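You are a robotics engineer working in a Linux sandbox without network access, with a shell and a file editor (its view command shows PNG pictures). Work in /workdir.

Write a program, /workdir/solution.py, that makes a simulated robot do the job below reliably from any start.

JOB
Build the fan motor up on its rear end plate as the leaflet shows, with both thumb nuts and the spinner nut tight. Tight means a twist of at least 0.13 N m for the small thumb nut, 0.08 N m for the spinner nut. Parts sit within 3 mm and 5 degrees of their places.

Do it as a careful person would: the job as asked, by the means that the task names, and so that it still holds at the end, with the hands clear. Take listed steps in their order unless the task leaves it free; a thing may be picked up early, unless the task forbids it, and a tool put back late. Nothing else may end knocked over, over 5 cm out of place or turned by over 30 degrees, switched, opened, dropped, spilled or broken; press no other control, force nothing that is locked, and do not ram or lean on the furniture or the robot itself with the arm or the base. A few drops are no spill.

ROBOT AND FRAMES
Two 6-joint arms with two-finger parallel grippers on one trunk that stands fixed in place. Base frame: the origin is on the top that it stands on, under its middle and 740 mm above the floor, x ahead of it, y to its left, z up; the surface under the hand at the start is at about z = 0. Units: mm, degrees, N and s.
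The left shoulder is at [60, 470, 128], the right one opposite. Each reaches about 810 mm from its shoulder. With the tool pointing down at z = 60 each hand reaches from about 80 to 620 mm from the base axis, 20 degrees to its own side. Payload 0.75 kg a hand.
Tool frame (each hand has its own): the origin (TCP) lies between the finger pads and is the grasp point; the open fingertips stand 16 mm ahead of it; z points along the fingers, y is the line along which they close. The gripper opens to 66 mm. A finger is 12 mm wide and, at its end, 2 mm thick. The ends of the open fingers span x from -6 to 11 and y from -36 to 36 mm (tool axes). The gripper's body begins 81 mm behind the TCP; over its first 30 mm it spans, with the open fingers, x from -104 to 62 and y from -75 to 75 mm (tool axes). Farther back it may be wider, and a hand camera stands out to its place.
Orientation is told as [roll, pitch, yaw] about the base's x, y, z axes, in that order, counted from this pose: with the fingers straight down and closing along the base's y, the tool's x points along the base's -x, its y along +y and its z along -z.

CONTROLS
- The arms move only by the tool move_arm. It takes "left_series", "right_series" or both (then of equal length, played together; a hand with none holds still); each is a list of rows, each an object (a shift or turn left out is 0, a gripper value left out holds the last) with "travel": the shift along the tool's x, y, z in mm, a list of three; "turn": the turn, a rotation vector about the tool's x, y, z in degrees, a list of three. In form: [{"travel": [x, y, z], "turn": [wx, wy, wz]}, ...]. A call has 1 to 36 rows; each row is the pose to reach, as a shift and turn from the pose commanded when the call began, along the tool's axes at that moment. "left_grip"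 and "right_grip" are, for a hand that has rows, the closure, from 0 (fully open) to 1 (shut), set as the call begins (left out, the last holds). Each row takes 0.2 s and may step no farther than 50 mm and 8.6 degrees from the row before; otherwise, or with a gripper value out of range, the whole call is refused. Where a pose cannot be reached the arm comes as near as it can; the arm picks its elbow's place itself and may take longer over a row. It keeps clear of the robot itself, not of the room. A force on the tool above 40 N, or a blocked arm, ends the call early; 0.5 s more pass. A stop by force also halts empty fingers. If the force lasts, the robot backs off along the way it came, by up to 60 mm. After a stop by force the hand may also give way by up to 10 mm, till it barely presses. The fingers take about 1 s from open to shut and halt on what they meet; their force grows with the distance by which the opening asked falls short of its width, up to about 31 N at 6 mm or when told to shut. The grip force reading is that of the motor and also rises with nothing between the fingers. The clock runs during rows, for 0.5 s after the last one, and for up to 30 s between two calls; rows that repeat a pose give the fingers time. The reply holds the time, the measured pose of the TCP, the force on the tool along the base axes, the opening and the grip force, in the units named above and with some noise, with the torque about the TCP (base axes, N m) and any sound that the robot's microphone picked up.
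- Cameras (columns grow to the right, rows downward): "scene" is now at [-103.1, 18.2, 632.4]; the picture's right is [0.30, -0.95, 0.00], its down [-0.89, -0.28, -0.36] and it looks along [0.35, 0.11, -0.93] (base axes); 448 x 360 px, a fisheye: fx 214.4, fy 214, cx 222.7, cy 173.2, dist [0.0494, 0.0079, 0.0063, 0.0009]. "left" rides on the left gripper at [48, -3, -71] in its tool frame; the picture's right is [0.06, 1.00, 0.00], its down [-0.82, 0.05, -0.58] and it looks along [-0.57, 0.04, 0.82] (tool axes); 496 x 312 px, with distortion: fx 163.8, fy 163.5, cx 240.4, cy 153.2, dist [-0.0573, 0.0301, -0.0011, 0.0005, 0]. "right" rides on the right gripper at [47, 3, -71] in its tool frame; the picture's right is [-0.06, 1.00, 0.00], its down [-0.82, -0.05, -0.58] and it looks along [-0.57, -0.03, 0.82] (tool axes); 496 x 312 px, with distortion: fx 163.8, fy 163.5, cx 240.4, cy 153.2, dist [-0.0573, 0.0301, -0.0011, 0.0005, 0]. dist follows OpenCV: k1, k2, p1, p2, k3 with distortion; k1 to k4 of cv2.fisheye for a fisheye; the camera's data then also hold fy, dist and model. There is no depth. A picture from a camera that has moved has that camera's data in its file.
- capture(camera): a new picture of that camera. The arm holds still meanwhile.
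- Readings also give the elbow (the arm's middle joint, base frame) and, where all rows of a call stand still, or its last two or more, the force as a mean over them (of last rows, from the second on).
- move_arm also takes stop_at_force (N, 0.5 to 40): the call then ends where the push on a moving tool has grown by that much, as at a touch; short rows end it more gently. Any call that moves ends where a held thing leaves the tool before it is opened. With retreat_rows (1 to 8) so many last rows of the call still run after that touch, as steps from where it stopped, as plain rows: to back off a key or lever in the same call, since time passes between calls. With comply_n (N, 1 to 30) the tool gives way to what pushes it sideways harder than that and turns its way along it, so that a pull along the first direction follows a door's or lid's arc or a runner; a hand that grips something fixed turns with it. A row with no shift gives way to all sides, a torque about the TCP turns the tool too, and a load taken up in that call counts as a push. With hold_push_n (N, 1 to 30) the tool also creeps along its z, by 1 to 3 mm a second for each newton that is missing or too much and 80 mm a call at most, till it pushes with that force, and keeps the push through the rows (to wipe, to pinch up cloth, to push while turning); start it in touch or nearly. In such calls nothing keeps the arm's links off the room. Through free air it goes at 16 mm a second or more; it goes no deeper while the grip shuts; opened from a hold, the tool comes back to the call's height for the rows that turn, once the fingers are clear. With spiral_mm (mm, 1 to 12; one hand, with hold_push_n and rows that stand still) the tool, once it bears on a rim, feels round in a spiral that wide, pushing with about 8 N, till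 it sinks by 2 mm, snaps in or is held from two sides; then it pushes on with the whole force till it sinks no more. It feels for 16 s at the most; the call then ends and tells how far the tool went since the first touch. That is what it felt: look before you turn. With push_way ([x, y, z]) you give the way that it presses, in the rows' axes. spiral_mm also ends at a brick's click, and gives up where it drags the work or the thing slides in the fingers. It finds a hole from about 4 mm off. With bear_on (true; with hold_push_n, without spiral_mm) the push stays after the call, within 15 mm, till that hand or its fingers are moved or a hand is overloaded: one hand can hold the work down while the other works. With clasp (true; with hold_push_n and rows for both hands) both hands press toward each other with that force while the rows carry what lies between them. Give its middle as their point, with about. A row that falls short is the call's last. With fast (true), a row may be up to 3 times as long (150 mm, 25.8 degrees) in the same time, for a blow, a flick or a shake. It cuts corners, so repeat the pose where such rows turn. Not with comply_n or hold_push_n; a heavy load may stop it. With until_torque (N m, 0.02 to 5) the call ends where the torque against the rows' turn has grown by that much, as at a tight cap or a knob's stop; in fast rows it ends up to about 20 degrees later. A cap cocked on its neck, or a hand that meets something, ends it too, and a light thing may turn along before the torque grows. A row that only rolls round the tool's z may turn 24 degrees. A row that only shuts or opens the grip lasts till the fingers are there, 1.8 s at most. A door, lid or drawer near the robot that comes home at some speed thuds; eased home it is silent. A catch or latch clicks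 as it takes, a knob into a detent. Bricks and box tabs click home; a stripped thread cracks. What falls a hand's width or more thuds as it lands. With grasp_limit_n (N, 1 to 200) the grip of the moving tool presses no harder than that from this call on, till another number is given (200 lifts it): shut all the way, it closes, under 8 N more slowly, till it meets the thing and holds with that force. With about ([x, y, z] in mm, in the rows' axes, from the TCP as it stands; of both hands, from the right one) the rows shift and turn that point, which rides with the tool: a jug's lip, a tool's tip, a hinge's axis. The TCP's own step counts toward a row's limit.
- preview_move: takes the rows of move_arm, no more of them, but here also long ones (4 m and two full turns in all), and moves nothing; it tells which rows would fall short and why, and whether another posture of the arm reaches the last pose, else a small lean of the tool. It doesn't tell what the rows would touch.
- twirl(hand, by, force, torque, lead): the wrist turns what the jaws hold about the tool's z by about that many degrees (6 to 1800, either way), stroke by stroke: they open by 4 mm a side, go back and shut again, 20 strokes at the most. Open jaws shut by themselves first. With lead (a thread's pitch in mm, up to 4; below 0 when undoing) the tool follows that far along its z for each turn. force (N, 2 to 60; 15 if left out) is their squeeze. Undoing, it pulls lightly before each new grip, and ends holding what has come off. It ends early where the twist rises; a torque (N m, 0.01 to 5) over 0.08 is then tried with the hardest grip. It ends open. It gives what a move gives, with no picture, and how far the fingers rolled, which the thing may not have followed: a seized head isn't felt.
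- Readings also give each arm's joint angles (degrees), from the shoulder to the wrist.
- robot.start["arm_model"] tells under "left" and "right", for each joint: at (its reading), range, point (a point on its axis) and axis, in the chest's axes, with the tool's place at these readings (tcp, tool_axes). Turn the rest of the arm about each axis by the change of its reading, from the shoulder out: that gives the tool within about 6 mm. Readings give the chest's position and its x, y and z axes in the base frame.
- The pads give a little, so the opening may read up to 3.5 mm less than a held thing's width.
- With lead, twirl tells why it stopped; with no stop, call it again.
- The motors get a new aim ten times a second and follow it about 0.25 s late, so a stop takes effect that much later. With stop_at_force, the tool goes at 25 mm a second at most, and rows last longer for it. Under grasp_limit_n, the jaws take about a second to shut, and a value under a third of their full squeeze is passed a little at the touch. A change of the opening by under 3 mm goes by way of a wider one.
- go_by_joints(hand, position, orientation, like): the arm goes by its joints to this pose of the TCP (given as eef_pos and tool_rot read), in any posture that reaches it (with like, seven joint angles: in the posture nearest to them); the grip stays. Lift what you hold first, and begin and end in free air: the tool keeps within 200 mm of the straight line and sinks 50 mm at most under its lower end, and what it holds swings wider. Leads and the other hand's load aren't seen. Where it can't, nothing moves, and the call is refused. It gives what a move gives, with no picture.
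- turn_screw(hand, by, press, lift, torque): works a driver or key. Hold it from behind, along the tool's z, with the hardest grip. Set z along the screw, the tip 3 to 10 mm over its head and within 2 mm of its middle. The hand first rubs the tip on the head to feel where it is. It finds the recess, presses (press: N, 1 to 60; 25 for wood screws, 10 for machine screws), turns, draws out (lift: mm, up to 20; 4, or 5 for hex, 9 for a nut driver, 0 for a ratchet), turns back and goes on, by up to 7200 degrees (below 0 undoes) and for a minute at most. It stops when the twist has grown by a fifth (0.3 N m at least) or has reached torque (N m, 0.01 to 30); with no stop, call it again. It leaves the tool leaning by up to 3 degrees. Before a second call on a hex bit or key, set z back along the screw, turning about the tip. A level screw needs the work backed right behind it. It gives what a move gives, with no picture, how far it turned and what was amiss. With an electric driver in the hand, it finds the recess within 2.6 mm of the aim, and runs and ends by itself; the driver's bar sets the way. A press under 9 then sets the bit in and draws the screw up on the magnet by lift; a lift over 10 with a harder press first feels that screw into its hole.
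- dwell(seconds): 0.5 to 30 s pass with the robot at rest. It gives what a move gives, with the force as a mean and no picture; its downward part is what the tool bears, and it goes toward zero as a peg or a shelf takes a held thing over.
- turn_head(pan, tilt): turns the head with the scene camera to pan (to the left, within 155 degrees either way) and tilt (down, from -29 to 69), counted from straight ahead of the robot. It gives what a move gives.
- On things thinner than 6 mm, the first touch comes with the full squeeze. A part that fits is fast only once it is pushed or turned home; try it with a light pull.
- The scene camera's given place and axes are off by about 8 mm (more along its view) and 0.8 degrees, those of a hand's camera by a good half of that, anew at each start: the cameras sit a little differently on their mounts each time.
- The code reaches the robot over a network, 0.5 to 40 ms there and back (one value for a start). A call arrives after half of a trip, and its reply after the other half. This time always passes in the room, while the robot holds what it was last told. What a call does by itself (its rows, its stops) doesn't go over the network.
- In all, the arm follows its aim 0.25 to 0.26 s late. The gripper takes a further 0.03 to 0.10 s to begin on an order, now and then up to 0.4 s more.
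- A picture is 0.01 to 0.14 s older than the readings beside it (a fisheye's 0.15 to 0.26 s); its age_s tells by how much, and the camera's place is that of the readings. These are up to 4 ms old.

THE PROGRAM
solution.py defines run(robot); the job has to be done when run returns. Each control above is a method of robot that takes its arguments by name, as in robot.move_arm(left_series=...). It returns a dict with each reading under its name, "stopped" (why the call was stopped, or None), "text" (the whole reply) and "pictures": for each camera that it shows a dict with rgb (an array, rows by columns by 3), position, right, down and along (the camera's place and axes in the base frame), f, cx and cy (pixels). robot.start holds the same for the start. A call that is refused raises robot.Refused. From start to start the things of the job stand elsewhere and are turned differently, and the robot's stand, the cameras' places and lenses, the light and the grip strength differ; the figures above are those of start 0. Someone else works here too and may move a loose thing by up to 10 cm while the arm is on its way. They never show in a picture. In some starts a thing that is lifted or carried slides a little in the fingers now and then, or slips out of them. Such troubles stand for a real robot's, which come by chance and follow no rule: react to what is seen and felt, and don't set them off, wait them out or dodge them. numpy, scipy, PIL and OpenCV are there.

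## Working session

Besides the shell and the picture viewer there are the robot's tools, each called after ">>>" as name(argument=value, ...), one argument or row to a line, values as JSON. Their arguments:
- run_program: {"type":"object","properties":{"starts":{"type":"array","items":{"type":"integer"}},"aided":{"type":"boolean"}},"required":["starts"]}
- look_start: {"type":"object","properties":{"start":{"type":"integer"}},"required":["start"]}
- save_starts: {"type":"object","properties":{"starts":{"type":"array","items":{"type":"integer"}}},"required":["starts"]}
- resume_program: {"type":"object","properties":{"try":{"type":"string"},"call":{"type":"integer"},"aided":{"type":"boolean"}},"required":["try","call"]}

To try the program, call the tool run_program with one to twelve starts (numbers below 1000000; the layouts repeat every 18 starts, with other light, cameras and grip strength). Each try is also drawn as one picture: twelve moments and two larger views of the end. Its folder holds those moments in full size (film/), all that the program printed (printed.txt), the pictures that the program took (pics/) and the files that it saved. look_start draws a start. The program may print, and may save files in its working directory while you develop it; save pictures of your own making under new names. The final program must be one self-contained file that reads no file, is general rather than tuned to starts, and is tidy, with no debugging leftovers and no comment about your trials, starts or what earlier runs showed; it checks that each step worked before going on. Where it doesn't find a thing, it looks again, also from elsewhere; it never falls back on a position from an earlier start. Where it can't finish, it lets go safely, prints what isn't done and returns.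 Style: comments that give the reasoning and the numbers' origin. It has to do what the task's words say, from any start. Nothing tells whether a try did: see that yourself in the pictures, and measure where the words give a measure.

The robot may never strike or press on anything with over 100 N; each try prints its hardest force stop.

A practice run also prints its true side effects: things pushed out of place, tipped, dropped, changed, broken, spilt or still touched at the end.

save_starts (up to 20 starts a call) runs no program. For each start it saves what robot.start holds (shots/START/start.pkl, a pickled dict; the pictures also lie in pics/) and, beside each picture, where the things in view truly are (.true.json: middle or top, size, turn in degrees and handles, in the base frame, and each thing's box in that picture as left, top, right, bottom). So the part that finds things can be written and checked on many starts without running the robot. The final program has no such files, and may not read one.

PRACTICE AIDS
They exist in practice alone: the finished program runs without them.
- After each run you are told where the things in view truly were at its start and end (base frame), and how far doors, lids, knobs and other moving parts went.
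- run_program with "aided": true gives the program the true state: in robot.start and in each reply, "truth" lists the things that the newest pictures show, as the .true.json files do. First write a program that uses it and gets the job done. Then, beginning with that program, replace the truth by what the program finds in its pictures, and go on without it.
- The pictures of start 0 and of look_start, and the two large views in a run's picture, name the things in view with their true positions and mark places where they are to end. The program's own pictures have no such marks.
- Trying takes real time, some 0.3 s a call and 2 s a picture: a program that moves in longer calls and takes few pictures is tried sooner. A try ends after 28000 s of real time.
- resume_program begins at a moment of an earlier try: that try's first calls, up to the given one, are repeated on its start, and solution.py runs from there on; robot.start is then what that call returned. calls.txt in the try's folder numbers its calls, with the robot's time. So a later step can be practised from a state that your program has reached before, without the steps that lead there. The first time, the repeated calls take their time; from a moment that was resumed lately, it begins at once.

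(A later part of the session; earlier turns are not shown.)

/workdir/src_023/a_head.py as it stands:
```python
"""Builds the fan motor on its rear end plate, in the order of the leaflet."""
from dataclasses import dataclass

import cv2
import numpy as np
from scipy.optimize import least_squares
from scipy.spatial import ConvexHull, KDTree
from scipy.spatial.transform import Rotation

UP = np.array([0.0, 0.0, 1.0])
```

```bash
cd /workdir && cat src/l_job.py src/g_parts.py src/n_run.py src/a_head.py
```

```text
# ------------------------------------------------------------------ handling

# The left hand's round over the table (x, y, z of the tips, yaw, pitch, roll); the right hand's is its mirror
# image. The tilts and turns let the pictures tell the errors of the single joints apart.
ROUND = [(260, 440, 200, 0, 0, 0), (380, 420, 190, 0, 8, 0), (380, 280, 175, 0, 0, 10), (380, 140, 190, 0, 5, -10),
         (360, 20, 175, 0, 0, 0), (270, 20, 190, 0, 10, 0), (270, 160, 175, 0, 15, 0), (270, 300, 190, 0, -12, 0),
         (150, 250, 175, 0, 10, 0), (150, 130, 190, 0, 0, 12), (160, 20, 175, 0, 8, 0),
         (170, 60, 175, -60, 0, 0), (290, 30, 175, -90, 0, 0), (330, 150, 180, -100, 10, 0), (340, 290, 190, -90, 0, -12),
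         (300, 410, 175, -120, 0, 0), (200, 240, 175, -170, 0, 0),
         (180, 130, 180, 80, 0, 0), (310, 70, 175, 70, 0, 0), (330, 230, 180, 90, 10, 0), (300, 370, 175, 90, 0, 12)]
LOOKOUTS = [(side, (x, sign * y, z), about_z(sign * yaw) @ tool_axes(0, pitch, sign * roll))
            for side, sign in SIGN.items() for x, y, z, yaw, pitch, roll in ROUND if side == "left" or y < 400]

OFF_AXIS = np.array([2.5, 0, 0])    # from a nut to the fingertips' middle, so that it lies near the wrist's axis


class Handling:
    """Finds the parts, picks them up and sets them down."""

    def __init__(self, robot):
        self.arms = {side: Arm(robot, side) for side in SIGN}
        self.left, self.right = self.arms.values()
        self.out = {self.left, self.right}      # the arms that are not parked
        self.bench = Bench()
        self.views = {}                         # the newest view from each lookout
        self.unsure = None                      # a place where the hands may have upset something
        self.origin = None                      # the part picked up last, as it stood, and the hand's axes there

    # Ways

    def travel(self, arm, tip, axes, **options):
        """Goes up, across and down, with the other arm out of the way."""
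        if arm not in self.out:
            for other in list(self.out):
                self.park(other)
            self.out.add(arm)
        height = self.bench.carry_height(arm)
        start, end = np.r_[arm.tip[:2], max(height, arm.tip[2])], np.r_[tip[:2], max(height, tip[2])]
        points = [arm.tip + 25 * UP, start, start] if arm.tip[2] < height - 25 else [start]
        poses = [(point, arm.axes) for point in points]
        if np.linalg.norm(turn_between(arm.axes, axes)) > 35 or np.linalg.norm(end - start) > 170:
            poses += [(mid_table(start), arm.axes), (mid_table(end), axes)]
        poses += [(end, axes)] + [(np.array(tip, float), axes)] * bool(tip[2] < height)
        arm.go(*[(point, arm.leaned(point, turned)) for point, turned in poses], rest=2, **options)

    def park(self, arm):
        self.travel(arm, np.array([250.0, 420 * SIGN[arm.side], 230]), tool_axes(0))
        self.out.discard(arm)

    # Looking

    def look_from(self, numbers):
        for number in sorted(numbers):
            side, tip, axes = LOOKOUTS[number]
            # A picture serves wherever the hand has got to.
            with suppress(Trouble):
                self.travel(self.arms[side], np.array(tip, float), axes, opening=FULL_OPENING, step=42)
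            self.views[number] = self.arms[side].look()
            note("survey", number, quiet=True)  #dev
        return [self.views[number] for number in numbers]

    def first_survey(self):
        """Calibrates the arms on a round of pictures, and finds the rear end plate and the parts in them."""
        bench = self.bench
        for arm in self.arms.values():
            arm.draw_in()
        self.park(self.right)
        for _ in range(2):
            views = self.look_from(range(len(LOOKOUTS)))
            calibration = Calibration(views, {side: arm.errors for side, arm in self.arms.items()})
            found = find(Patch(views, *TABLE), [FIXTURE] + bench.wanted, {}, [], [])
            if any(thing.kind is FIXTURE and merit > 0.4 for thing, merit in found.items()):
                break
        else:
            raise Trouble("the rear end plate is not to be seen")
        calibration.add_landmarks([thing for thing, merit in found.items() if merit > 0.45 and thing.kind is not PLATE])
        for arm in self.arms.values():
            arm.read(arm.reply)
        for thing, merit in found.items():
            lean = 2 * (thing.kind is PLATE)
            thing = fit(thing, nearest_views(views, thing, 8), [5, 5, 4, lean, lean, 2], reaches=(4, 3, 2, 1.5, 1, 1))[0]
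            if thing.kind is FIXTURE:
                bench.built.append(thing)
            else:
                bench.loose[levelled(thing)] = merit
        bench.note_tall(calibration.points)
        bench.note_clutter(Patch(views, *TABLE))
        note("errors", {side: arm.errors.values for side, arm in self.arms.items()}, quiet=True)  #dev
        note("found", bench.loose)  #dev
        # Close views from three sides give the plate's pose in the posture that the arm will work in.
        views, above = [], bench.built[0].at(z=115)
        self.travel(self.left, above, tool_axes(45))
        for yaw in (45, WORK_YAW, -135):
            self.left.go((above, tool_axes(yaw)), rest=2)
            views.append(self.left.look())
        note("fixture", bench.built[0])  #dev
        bench.built[0], share = fit(bench.built[0], views, [2, 2, 1, 0, 0, 1], list(bench.loose))
        note("fixture", bench.built[0], share)  #dev
        if share < 0.3:
            raise Trouble("the rear end plate could not be measured")

    def survey(self, place=None):
        """Looks again for the loose parts round a place, or all over the table."""
        bench, numbers, corners = self.bench, list(self.views), TABLE
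        if place is not None:
            spot = np.r_[place[:2], 10][None]
            numbers = sorted((number for number in numbers if self.views[number].shows(spot)[0]),
                             key=lambda number: np.linalg.norm(self.views[number].position - spot))[:9]
            # Things are moved by up to 100 mm.
            corners = place[:2] + np.array([[-130], [130]])
        patch = Patch(self.look_from(numbers), *corners)
        # What the new views would not show well stays as it is known.
        known = {thing: merit for thing, merit in bench.loose.items()
                 if (abs(thing.position[:2] - corners.mean(0)) > np.ptp(corners, axis=0) / 2 - 30).any()
                 or len(nearest_views(patch.views, thing, 3)) < 3}
        found = find(patch, bench.wanted, known, bench.built, bench.doubted)
        bench.loose = {levelled(thing): merit for thing, merit in found.items()}
        bench.note_clutter(patch)
        note("found", place, bench.loose)  #dev

    def seek(self, things):
        """Looks for parts that are not where they were seen: nearby, or anywhere if the sightings were faint."""
        merit = max([self.bench.loose.pop(thing) for thing in things])
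        self.survey(things[0].position if merit > 0.45 else None)

    def watch(self, arm):
        """Takes a picture, and makes sure that the parts in it are still where they were."""
        view = arm.look()
        gone = self.bench.missing(view)
        note("watch", gone, quiet=not gone)  #dev
        if gone:
            self.bench.doubted += gone
            self.seek(gone)
            self.bench.faint += gone
            raise Trouble(f"a {gone[0].kind.name} was not where it had been")
        return view

    def part(self, kind):
        """A loose part of a kind: of those that were seen well the nearest to the motor, as it may get in the way."""
        for _ in range(2):
            parts = [thing for thing in self.bench.loose if thing.kind is kind]
            if parts:
                return max(parts, key=lambda thing: (min(self.bench.loose[thing], 0.5),
                                                     -np.linalg.norm(thing.position - self.bench.built[0].position)))
            self.survey()
        raise Trouble(f"no {kind.name} is to be seen")

    # Picking up and setting down

    def best_grasp(self, thing, more=()):
        """The best way for either hand to take a part, even if more things were to stand about."""
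        if thing.kind.square:
            yaws = thing.yaw() + np.arange(0, 360, 90)
        elif thing.kind is WASHER and thing.position[2] > 5:
            # It is too thin to be gripped above its rail, so the fingers go down on either side of that.
            yaws = across_rail(list(self.views.values()), thing) + np.array([90, -90])
        else:
            yaws = np.arange(0, 360, 15)
        obstacles = np.vstack([self.bench.obstacles(thing)] + [other.cloud() for other in more])
        grasps = list(self.bench.grasps(self.left, thing, yaws, [0], obstacles))
        if not any(grasp.merit > 5 for grasp in grasps):
            grasps += self.bench.grasps(self.left, thing, yaws, [-24, -12, 12, 24, 32], obstacles)
            # The right hand helps if it can pass the part on, or else to bring it nearer.
            if (any(out_of_reach(spot) < 0 for spot in self.bench.spots(thing, "right")[:1])
                    or not any(grasp.room > 3 for grasp in grasps)):
                grasps += self.bench.grasps(self.right, thing, yaws, [-24, -12, 0, 12, 24], obstacles)
        return max(grasps, key=lambda grasp: grasp.merit + 3 * min(grasp.room - 1.5, 0), default=None)

    def pick(self, thing, grasp):
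        if grasp is None or grasp.room < -3:
            raise Trouble(f"the fingers have no room at the {thing.kind.name}")
        arm, axes, kind = grasp.arm, grasp.axes, thing.kind
        note("pick", thing, arm.side, "yaw %.0f lean %.0f room %.1f merit %.1f open %.0f" % (np.degrees(np.arctan2(-axes[0, 1], axes[1, 1])), np.degrees(np.arccos(min(1, -axes[2, 2]))), grasp.room, grasp.merit, grasp.opening))  #dev
        self.travel(arm, np.r_[thing.position[:2], self.bench.carry_height(arm)], axes, opening=FULL_OPENING)
        self.watch(arm)
        above = thing.at(z=kind.height + 22)
        arm.go((above, arm.leaned(above, axes)), opening=min(FULL_OPENING, kind.width + 36), rest=2)
        view, others = self.watch(arm), self.bench.things(thing)
        seen, score = search(thing, [view], 8, others=others)
        lean = 1.5 * (thing.tilt() > 1)
        seen, share = fit(seen, [view], [2, 2, 0.3, lean, lean, 3 * kind.square], others)
        note("seen", seen, seen.position - thing.position, score, share, colour_misfit(seen, [view]))  #dev
        if score < 0.38 or share < 0.35:
            self.bench.doubted.append(thing)
            self.seek([thing])
            raise Trouble(f"the {kind.name} did not show from near")
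        self.bench.tried.append((thing, axes))
        self.unsure = thing.position
        axes = seen.axes @ thing.axes.T @ axes
        tip = seen.at(z=kind.grip) + axes @ OFF_AXIS * (kind in (NUT, SPINNER) and grasp.direct)
        # A plate that lies on other parts is gripped higher, so that they stay behind.
        tip[2] = max(tip[2] + (kind is PLATE and tip[2] > 4), 1.0 + 6 * abs(axes[2, 0]))
        above = tip + (kind.height - kind.grip + 4) * UP
        arm.go((above, arm.leaned(above, axes)), opening=grasp.opening)
        arm.settle(tip + min(kind.height - kind.grip + 3, 15) * UP, axes, 1.0)
        arm.go((tip + UP, axes), step=5)
        if kind is WASHER and seen.position[2] < 5:
            arm.sink(-4, 3)
            arm.relax()
        elif abs(arm.tip - tip).max() > 0.8:
            arm.settle(tip, axes, 0.7, tries=3, rise=5)
        arm.rest(1, opening=0)
        note("shut", arm.tip - tip, arm.opening, arm.reply[arm.side + "_grip_force"])  #dev
        del self.bench.loose[thing]
        # The pads give, so the opening reads up to 3.5 mm less than the width.
        if not -3.5 < arm.opening - kind.width < 2:
            arm.rest(3, opening=grasp.opening)
            raise Trouble(f"the fingers did not close on the {kind.name} as they should")
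        # Closing, the fingers centre it between them.
        arm.held, self.origin = seen.within(arm.tip, arm.axes), (seen, axes)
        arm.held.position[1] = 0
        arm.go((arm.tip + 22 * UP, arm.leaned(arm.tip + 22 * UP, axes)), step=7, rest=2)
        self.examine(arm)
        self.unsure = None

    def check_grip(self, arm):
        if arm.opening < 2:
            name, self.unsure, arm.held = arm.held.kind.name, arm.carried().position, None
            raise Trouble(f"the {name} has slipped out of the fingers")

    def examine(self, arm):
        """Measures how the part sits in the fingers, and returns the picture."""
        self.check_grip(arm)
        view, held, kind, fits = arm.look(), arm.carried(), arm.held.kind, []
        for slide in [0, *np.arange(5, kind.height - kind.grip, 2.5)]:
            seen, share = fit(Thing(kind, held.position - slide * UP, held.axes), [view],
                              [0.6, 0.5, 0.75 if slide else 0.15, 0.5, 0.7, 2 * kind.square], frame=arm.axes)
            # From the camera's side a slide down looks much like a shift across, which is the less likely.
            across = (seen.position - held.position) @ arm.axes[:, 0]
            fits.append((share - 0.04 * across**2 - 0.1 * (slide > 0), seen))
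            note("slide", slide, share, (seen.position - held.position) @ arm.axes, quiet=True)  #dev
        merit, seen = max(fits, key=lambda each: each[0])
        note("held", arm.held, seen.within(arm.tip, arm.axes).position - arm.held.position, merit, arm.opening)  #dev
        arm.held = seen.within(arm.tip, arm.axes)
        return view

    def lower(self, arm, height):
        """Lowers the held part's foot to a height, or till it bears on something. Returns the height that it got to."""
        # A washer is so thin that a harder push would turn it in the fingers.
        arm.sink(height + arm.tip[2] - arm.carried().position[2], 3 if arm.held.kind is WASHER else 4.5)
        self.check_grip(arm)
        return arm.carried().position[2]

    def free_spot(self, arm):
        """Where the held part can stand, and the left hand take it well: the part there and the hand's axes, or None."""
        bench, held = self.bench, arm.held
        kind, obstacles, best = held.kind, bench.obstacles(), (-np.inf, None, None)
        for spot in bench.spots(Thing(kind, arm.carried().position), arm.side)[:150]:
            for yaw in range(0, 360, 30):
                thing = Thing(kind, (*spot, min(kind.feet)), about_z(yaw))
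                axes = thing.axes @ held.axes.T
                room = bench.room_at(arm, thing, axes, min(FULL_OPENING, kind.width + 12), obstacles)
                if room is not None:
                    best = max(best, (min(room, 12) - abs(arm.joints(thing.position, axes)[5]) / 120, thing, axes),
                               key=lambda option: option[0])
            if best[0] > 8:
                break
        return best[1:] if best[0] >= 0 else None

    def set_down(self, arm):
        """Stands the held part on a free spot or, if there is none, where it came from."""
        bench, kind = self.bench, arm.held.kind
        thing, axes = self.free_spot(arm) or self.origin
        note("set down", thing)  #dev
        self.travel(arm, *arm.pose_for(thing.at(z=18), axes))
        self.examine(arm)
        axes = thing.axes @ arm.held.axes.T
        for _ in range(3):
            arm.settle(*arm.pose_for(thing.at(z=5), axes), 1.5)
            self.lower(arm, thing.position[2] - 12)
            arm.relax()
            # The rotor stands on the end of its shaft, and topples if it leans by 5 degrees.
            if arm.carried().tilt() < 1.5:
                break
        down = arm.carried()
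        note("down", down)  #dev
        self.release(arm)
        above = np.r_[arm.tip[:2], kind.height + 15]
        arm.go((above, arm.leaned(above, axes)), step=12)
        thing = Thing(kind, (*down.position[:2], thing.position[2]), about_z(down.yaw()))
        bench.loose[thing] = 1.0
        return thing

    def release(self, arm, gap=11):
        arm.rest(3, opening=min(FULL_OPENING, arm.held.kind.width + gap))
        arm.held = None

    def shift(self, thing):
        """Moves a part to a free spot."""
        grasp = self.best_grasp(thing)
        self.pick(thing, grasp)
        return self.set_down(grasp.arm)

    def recover(self):
        """After a trouble: puts down what is still held, and looks again where things may have moved.

        Tells whether it put something down."""
        holding = [arm for arm in self.arms.values() if arm.held is not None]
        for arm in holding:
            self.check_grip(arm)
            self.set_down(arm)
        if self.unsure is not None:
            self.survey(self.unsure)
            self.unsure = None
        return bool(holding)


# --------------------------------------------------------------------- parts

@dataclass(eq=False)
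class Kind:
    """What the parts of one kind have in common. Sizes and colours are measured from pictures of them."""
    name: str
    shape: list             # solids, standing on z = 0
    rings: tuple            # a height, and the diameters of circles there that show from above
    paint: tuple            # diameter and height of a circle on which it has its colour
    colour: tuple           # logarithms of red / green, blue / green and brightness, against the table's
    colour_spread: tuple
    width: float = 0.0      # where it is gripped
    grip: float = 0.0       # the fingertips above its foot
    feet: tuple = (0.0,)    # heights at which it may lie
    square: bool = False

    @property
    def height(self):
        return max(solid.top for solid in self.shape)

    @property
    def large(self):
        return self.height > 25 or self.width > 25


def ring(width, height, bore, rings=()):
    return [Prism(width, 0, height, holes=[(0, 0, bore)], rings=rings)]


CENTRE = (0.0, 0.0)
STUDS = [(22.75, -22.75), (-22.75, 22.75)]
VENTS = [(19.05, 19.05, 9.7), (-19.05, -19.05, 9.7)]
PLATE_LEVEL = 30.0          # the rear end plate's top above the table: the fixture's z = 0
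STUD_TOP = 70.0
RAIL = 17.0                 # the wooden rests that bearings and washers lie on

FIXTURE = Kind("rear end plate",
               [Prism(58, -4, 0, corner=6.4, holes=VENTS + [(0, 0, 9.3)]), Prism(25.3, 0, 2.6, holes=[(0, 0, 21.2)]),
                Prism(73.4, -PLATE_LEVEL, -18.2, corner=4, length=111.7)]
               + [Prism(5, 0, STUD_TOP, at=stud) for stud in STUDS]
               + [Prism(8, -18.2, -18.1, at=(x, y)) for x in (-28.9, 28.9) for y in (-49, 49)],
               (3, (24, 9.3)), (36, 0), (-0.1, 0.19, 0.42), (0.06, 0.07, 0.25), feet=(PLATE_LEVEL,))
BEARING = Kind("bearing", ring(22, 7, 8, rings=(17.6, 12.2)),
               (7, (22, 12.2)), (15, 7), (-0.08, 0.17, -0.25), (0.06, 0.07, 0.3), 22, 3.5, (RAIL, 0))
SLEEVE = Kind("sleeve", ring(11.9, 16, 6.4),
              (16, (11.9, 6.4)), (9, 14), (-0.09, 0.16, 0.23), (0.06, 0.07, 0.25), 12, 5)
STATOR = Kind("stator", [Prism(58, 8, 28, corner=6.6, holes=[(*stud, 8) for stud in STUDS] + [(0, 0, 32.3)]),
                         Prism(49, 28, 34.5, holes=[(0, 0, 34.4)]), Prism(49, 0, 8, holes=[(0, 0, 34.4)])],
              (33, (49, 34.4)), (42, 34), (0.38, -0.26, -0.36), (0.12, 0.12, 0.3), 58, 15, square=True)
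ROTOR = Kind("rotor", [Prism(7, 0, 26), Prism(30, 26, 45), Prism(7, 45, 91.5), Prism(5.3, 91.5, 127)],
             (45, (30,)), (20, 45), (-0.09, 0.17, 0.1), (0.06, 0.07, 0.3), 7, 82)
SPACER = Kind("red spacer", ring(13.8, 12.5, 7.8),
              (13, (13.8, 7.8)), (10.5, 11), (0.7, 0.1, -0.33), (0.22, 0.1, 0.3), 14, 5)
PLATE = Kind("front end plate", [Prism(58, 0, 4, corner=6.4, holes=[(*stud, 6.2) for stud in STUDS] + VENTS + [(0, 0, 9.6)]),
                                 Prism(25.4, 4, 7.3, holes=[(0, 0, 9.6)])],
             (7.3, (25.4, 9.6)), (36, 4), (-0.12, 0.18, 0.38), (0.06, 0.07, 0.25), 58, -0.3, (1.7, 8.7, 16.7), square=True)
WASHER = Kind("washer", ring(14.4, 2.3, 7),
              (3, (14.4, 7)), (10.7, 2), (0.0, 0.07, -0.5), (0.1, 0.1, 0.25), 14.5, -1.5, (RAIL, 0))
NUT = Kind("thumb nut", ring(16.5, 14, 6.5),
           (13, (16.5, 6.5)), (11.5, 13), (0.02, -0.4, 0.1), (0.12, 0.16, 0.4), 16.5, 6)
COLLAR = Kind("blue collar", ring(17.8, 8.3, 6.2),
              (9, (17.8, 6.2)), (12, 8), (-0.38, 0.59, -0.03), (0.14, 0.14, 0.3), 18, 1.8)
IMPELLER = Kind("impeller", ring(28, 21.5, 7.5) + [Blades(120, 0, 12)],
                (20, (28, 7.5)), (20, 21), (-0.75, 0.21, -0.04), (0.22, 0.1, 0.3), 28, 17)
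SPINNER = Kind("spinner nut", [Prism(23.4, 0, 10), Dome(22.3, 10, 23.3)],
               (9, (23.4,)), (14, 18), (-0.05, 0.16, -0.86), (0.08, 0.08, 0.28), 23.5, 3.5)
POST = Kind("top of a stud or of the shaft", [Prism(5.5, -25, 0)], (), (), (), ())
KINDS = [FIXTURE, STATOR, IMPELLER, ROTOR, PLATE, SPINNER, BEARING, COLLAR, SPACER, NUT, WASHER, SLEEVE]


@dataclass(eq=False)
class Step:
    """One part's place on the rear end plate. Heights are those of its foot, and add up from the parts' sizes."""
    kind: Kind
    at: tuple
    seat: float         # where it ends
    entries: tuple      # where, on its way down, it meets a post or a hole
    thread: float = 0.0     # how far above its seat it rests before it is screwed down
    slack: float = 4.0      # how far above its place it may be let go, if it will not go lower
    catch: float = 1.4      # from how far aside its chamfer and the post's guide it on


SHAFT_TOP = 118.5
STEPS = [Step(BEARING, CENTRE, 0, (3,)),
         *[Step(SLEEVE, stud, 0, (STUD_TOP,)) for stud in STUDS],
         Step(STATOR, CENTRE, 8, (STUD_TOP - 8,)),
         Step(ROTOR, CENTRE, -8.7, (19,)),
         Step(SPACER, CENTRE, 36.3, (SHAFT_TOP,)),
         Step(BEARING, CENTRE, 49, (SHAFT_TOP,)),
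         *[Step(SLEEVE, stud, 36, (STUD_TOP,)) for stud in STUDS],
         Step(PLATE, CENTRE, 52, (SHAFT_TOP + 2, STUD_TOP), slack=3),
         *[Step(WASHER, stud, 56.8, (STUD_TOP + 1,), catch=0.9) for stud in STUDS],
         *[Step(NUT, stud, 59, (STUD_TOP,), 6.3) for stud in STUDS],
         Step(COLLAR, CENTRE, 79.5, (SHAFT_TOP,)),
         Step(IMPELLER, CENTRE, 88.7, (SHAFT_TOP,)),
         Step(SPINNER, CENTRE, 111, (SHAFT_TOP,), 6.0)]


def run(robot):
    robot = Logged(robot)  #dev
    job = Assembly(robot)
    try:
        job.build()
    except (Trouble, robot.Refused) as trouble:
        print(f"Stopped, as {trouble}. Not done:", ", ".join(step.kind.name for step in STEPS if step not in job.done))
        note("GAVE UP", str(trouble))  #dev
    except Exception: note("CRASH", traceback.format_exc()); print(traceback.format_exc()[-600:])  #dev
    try:
        job.leave()
    except (Trouble, robot.Refused) as trouble:
        print(f"The hands could not be taken clear, as {trouble}.")
    finally: note("END", len(job.done)); robot.close()  #dev
"""Builds the fan motor on its rear end plate, in the order of the leaflet."""
from contextlib import suppress
from dataclasses import dataclass

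import cv2
import numpy as np
from scipy.optimize import least_squares
from scipy.spatial import ConvexHull, KDTree
from scipy.spatial.transform import Rotation

UP = np.array([0.0, 0.0, 1.0])
```

```bash
cd /workdir && cat exp/log.py fake.py fake2.py mk.py t9.py t33.py; grep -n "blade_gap" -r src
```

```text
import pickle, traceback, time
np.set_printoptions(precision=2, suppress=True, linewidth=400)
LOG = {"calls": [], "notes": []}
NOW = [0]
TEXT = open("log.txt", "w")


class Logged:
    """Counts the calls and keeps their readings."""
    def __init__(self, robot):
        self.robot, self.start, self.Refused = robot, robot.start, robot.Refused
        self.keep("start", {}, robot.start)

    def keep(self, name, args, reply):
        r = {k: v for k, v in reply.items() if k not in ("pictures", "text", "arm_model")}
        NOW[0] = reply.get("time", NOW[0])
        lines = [l for l in reply.get("text", "").split("\n") if not l.startswith(("left_", "right_", "chest", "head", "time", "left joints", "right joints", "stops so"))]
        LOG["calls"].append((name, {k: v for k, v in args.items() if not k.endswith("series")}, r, lines))
        if name == "move_arm" and any(l.strip() for l in lines) and not reply.get("stopped"):
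            note("said", " | ".join(lines)[:200], quiet=not any(w in reply["text"] for w in ("sound", "heard", "crack", "thud", "click")))

    def __getattr__(self, name):
        def call(**args):
            reply = getattr(self.robot, name)(**args)
            self.keep(name, args, reply)
            return reply
        return call

    def close(self):
        pickle.dump(LOG, open("log.pkl", "wb")); TEXT.flush()


def plain(x):
    if isinstance(x, Thing): return ("thing", x.kind.name, x.position.copy(), x.axes.copy())
    if isinstance(x, dict): return [(plain(k), plain(v)) for k, v in x.items()]
    if isinstance(x, (list, tuple)): return [plain(v) for v in x]
    return x.copy() if isinstance(x, np.ndarray) else x if isinstance(x, (str, int, float, bool, np.number, np.bool_, type(None))) else str(x)


def shown(x):
    if isinstance(x, Thing): return "%s(%.1f %.1f %.1f%s%s)" % (x.kind.name.split()[-1] if x.kind is not SPINNER else "spinner", *x.position, " y%.0f" % x.yaw() if x.kind.square or x.kind is FIXTURE else "", " t%.1f" % min(x.tilt(), 180 - x.tilt()) if 0.5 < x.tilt() < 179.5 else "")
    if isinstance(x, dict): return " ".join(shown(k) + ":" + shown(v) for k, v in x.items())
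    if isinstance(x, (list, tuple)): return "[" + " ".join(map(shown, x)) + "]"
    if isinstance(x, (float, np.floating)): return "%.2f" % x
    return str(x)


def note(tag, *args, quiet=False):
    call, now = len(LOG["calls"]) - 1, NOW[0]
    LOG["notes"].append((tag, call, plain(args)))
    print("%s%d %.0fs %s" % ("." * quiet, call, now, tag), *map(shown, args), file=TEXT, flush=True)
"""Kinematic stand-in for the robot: tests control flow and planning."""
import os,sys
exec(open('/workdir/dev.py').read())
n=int(sys.argv[1]); os.makedirs(f'/tmp/fake{n}',exist_ok=True); os.chdir(f'/tmp/fake{n}')
exec(open('/workdir/exp/log.py').read())
V,ERR,PTS=survey(n)
cache=f'/workdir/exp/fk{n}.pkl'
if not os.path.exists(cache):
    found=find(Patch(V,*TABLE),[FIXTURE]+[s.kind for s in STEPS],{},[],[])
    pickle.dump([(t.kind.name,t.position,t.axes,m) for t,m in found.items()],open(cache,'wb'))
BY={k.name:k for k in KINDS}
FOUND={Thing(BY[k],p,a):m for k,p,a,m in pickle.load(open(cache,'rb'))}
class Refused(Exception): pass
class Fake:
    Refused=Refused
    def __init__(s):
        st=start(n); s.cmd={}; s.open={'left':66.,'right':66.}; s.t=0; s.q={}; s.worst={}; s.odd={}; s.turned=0
        for k in SIGN:
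            r=st[k+'_tool_rot']; s.cmd[k]=(np.array(st[k+'_eef_pos']),tool_axes(r[2],r[1],r[0])); s.q[k]=inverse(k,*s.cmd[k])
        s.start=s.reply()
    def reply(s,stopped=None,m=0.08):
        r=dict(stopped=stopped,text='',time=s.t,pictures={k:V[0].picture for k in SIGN})
        for k in SIGN:
            p,a=forward(k,s.q[k]); r[k+'_eef_pos']=p; r[k+'_tool_rot']=Rotation.from_matrix(a@DOWN).as_euler('xyz',degrees=True)
            r[k+'_grip_width']=s.open[k]; r[k+'_grip_force']=0; r[k+'_force']=[0,0,0]; r[k+'_moment']=[0,0,m]
        return r
    def capture(s,camera): return s.reply()
    def to(s,k,p,a):
        q=inverse(k,p,a); q=q+np.array([0,.45,.45,0,0,0])*gravity(k,q)
        if abs(q[5])>175 or q[4]>128 or q[2]<12: print('LIMIT',k,q,LOG['notes'][-1][0])
        s.q[k]=np.clip(s.q[k],q-SLACK,q+SLACK)
        if k=='left' and np.prod(np.sin(np.radians(q[:2])))<-.23 or q[2]>149: s.odd[k,LOG['notes'][-1][0] if LOG['notes'] else '']=q.round()
        arm=JOB.arms[k]; p,a=arm.errors.tool(s.q[k]); tip=p+a@TIP; lift=-tip[2]
        if arm.held and s.open[k]<arm.held.kind.width:
            h=arm.held.out_of(tip,a); st=STEP[0]; on=np.linalg.norm((h.position-JOB.bench.built[0].position)[:2])<40 and h.kind is st.kind
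            floor=(JOB.bench.built[0].position[2]+st.seat+st.thread if on else min(h.kind.feet))+max(0,-h.kind.grip)
            lift=floor-h.position[2]
            if on and s.turned>30: s.q[k]=arm.joints(tip+lift*UP,a)
        if lift>0: s.q[k]=arm.joints(tip+lift*UP,a)
    def move_arm(s,**o):
        k='left' if 'left_series' in o else 'right'; rows=o[k+'_series']; arm=JOB.arms[k]; p0,a0=s.cmd[k]; last=np.zeros(6); stopped=None; m=.08
        if not 0<len(rows)<=36: raise Refused('rows %d'%len(rows))
        if k+'_grip' in o:
            w=66*(1-o[k+'_grip']); s.open[k]=w
            if not(k=='right' and STEP[0] and STEP[0].kind is SPINNER and JOB.brought): s.open[k]=max(w,TARGET[0].width-.5)
        things=[t for t in JOB.bench.things() if t is not TARGET[1]]; cloud=np.vstack([OWN_PARTS,JOB.bench.tall]+[t.cloud() for t in things])
        for r in rows:
            row=np.r_[r.get('travel',[0,0,0]),r.get('turn',[0,0,0])]; d=turn_between(turn(last[3:]),turn(row[3:]))
            if np.linalg.norm(row[:3]-last[:3])>50 or np.linalg.norm(d)>(24 if not row[:5].any() else 8.6): raise Refused('step %s %s'%(row,last))
            last=row; s.cmd[k]=(p0+a0@row[:3],a0@turn(row[3:])); s.to(k,*s.cmd[k]); s.t+=.2
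            p,a=arm.errors.tool(s.q[k]); c=clearance(p+a@TIP,a,s.open[k],cloud)
            if c<0:
                key=(STEP[0].kind.name if STEP[0] else '',[x[0] for x in LOG['notes']][-1] if LOG['notes'] else '',k); s.worst[key]=min(s.worst.get(key,9),round(float(c),1))
        s.t+=.5
        if STEP[0] and STEP[0].thread and last[5]>0 and not last[:5].any() and s.open[k]<STEP[0].kind.width:
            s.turned+=last[5]; m+=min(.2,.02*max(s.turned-2160,0))
        return s.reply(stopped,m)
STEP=[None]; TARGET=[SLEEVE,None]
def fit(t,*a,**k): return t,.6
def search(t,*a,**k): return t,.6
def colour_misfit(*a): return 1.
def blade_gap(*a): return np.random.uniform(-36,36)
Bench.missing=lambda s,v:[]
_ar=across_rail
def across_rail(views,t): return _ar(V,t)
class Calibration:
    def __init__(s,v,e): s.points=PTS
    def add_landmarks(s,t): pass
def find(patch,wanted,known,fixed,doubted): return dict(FOUND) if FIXTURE in wanted else dict(JOB.bench.loose)
_nc=Bench.note_clutter
Bench.note_clutter=lambda s,p:_nc(s,Patch(V,*TABLE)) if not len(s.clutter) else None
_pick=Handling.pick
def pick(s,t,g): TARGET[:]=t.kind,t; _pick(s,t,g); TARGET[1]=None
Handling.pick=pick
_att=Assembly.attempt
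def att(s,step):
    STEP[0]=step; R.turned=0
    if not any(t.kind is step.kind for t in s.bench.loose): print('hidden',step.kind.name); s.bench.loose[Thing(step.kind,(*s.bench.spots(Thing(step.kind,(200,200,0)),'left')[0],0))]=.6
    _att(s,step)
Assembly.attempt=att
_init=Assembly.__init__
def init(s,r):
    global JOB
    _init(s,r); JOB=s
Assembly.__init__=init
R=Fake(); t0=time.time(); run(R); print(n,'time %.0f calls %d cpu %.0f'%(R.t,len(LOG['calls']),time.time()-t0),'near:',R.worst,'odd:',R.odd)
s=open('/workdir/fake.py').read().replace("R=Fake()","exec(open('/workdir/exp/'+sys.argv[2]).read()); STEP[0]=STEPS[12]; R=Fake()")
exec(s)
import sys,glob
# usage: mk.py [--final] extra.py ...  -> solution.py = src/* + extras
s=''.join(open(f).read() for f in sorted(glob.glob('/workdir/src/*.py')))
if '--final' in sys.argv: s=''.join(l for l in s.splitlines(True) if not l.rstrip().endswith('#dev'))
else:
    for f in ['/workdir/exp/log.py']+sys.argv[1:]: s+='\n\n'+open(f).read()
open('/workdir/solution.py','w').write(s); compile(s,'solution.py','exec')
from lg import *
import sys
run=int(sys.argv[1])
for n in map(int,sys.argv[2:]):
    L=load(run,n); out=[]; T=lambda c:[x[2]['time'] for x in L['calls'][:c+1] if 'time' in x[2]][-1]; t0=0
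    for tag,call,a in L['notes']:
        if tag in('STEP','END'):
            print(n,'%3.0fs'%(T(call)-t0),' '.join(out)); t0=T(call)
            if tag=='STEP': out=['%d %s'%(call,a[0].split()[-1] if 'spinner' not in a[0] else 'spinner')]
        elif tag=='over': out.append('o%.1f'%np.hypot(*a[0][:2])+('^%.0f'%a[0][2] if abs(a[0][2])>2 else ''))
        elif tag=='low': out.append('L%.1f'%a[0])
        elif tag=='tug': out.append('tug%.0f'%a[0])
        elif tag=='set down': out.append('SET')
        elif tag=='pick': out.append('P'+a[1][0])
        elif tag=='inspect': out.append('[%.2f]'%a[3])
        elif tag=='TROUBLE': out.append('!'+a[0][:34].replace(' ','_'))
from lg import *
import sys
run=int(sys.argv[1]); what=sys.argv[2]
for n in map(int,sys.argv[3:]):
    L=load(run,n); print('start',n, 'down',[round(a[0]) for t,c,a in L['notes'] if t=='down' and not isinstance(a[0],tuple)] if what=='B' else '')
    for t,c,a in L['notes']:
        if t!=what: continue
        if t=='B':
            ms=a[3] if isinstance(a[3],str) else '%.2f'%np.mean(a[3])
            print(' ',c,tuple(a[0]),'%.0f>%.0f'%(a[1],a[2]),ms,'L',np.round(a[4]).astype(int),'R',np.round(a[5]).astype(int),np.round(a[6]).astype(int),'z%.0f o%.0f'%(a[7][2],a[8]),'t',a[9],'y',a[10])
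        if t=='N':
            print(' ',tuple(a[0]),'%.0f>%.0f r%.0f m%.2f %.2f'%tuple(a[1:6]),'F%.0f'%np.hypot(*a[6][:2]),'g%.0f'%a[7],a[8],'x%.0f'%a[10][0],'STOP' if a[11] else '')
src/j_find.py:159:def blade_gap(view, impeller):
src/m_build.py:157:        gap = -75 + wrap(blade_gap(self.left.look(), impeller) + 75, 72)
```

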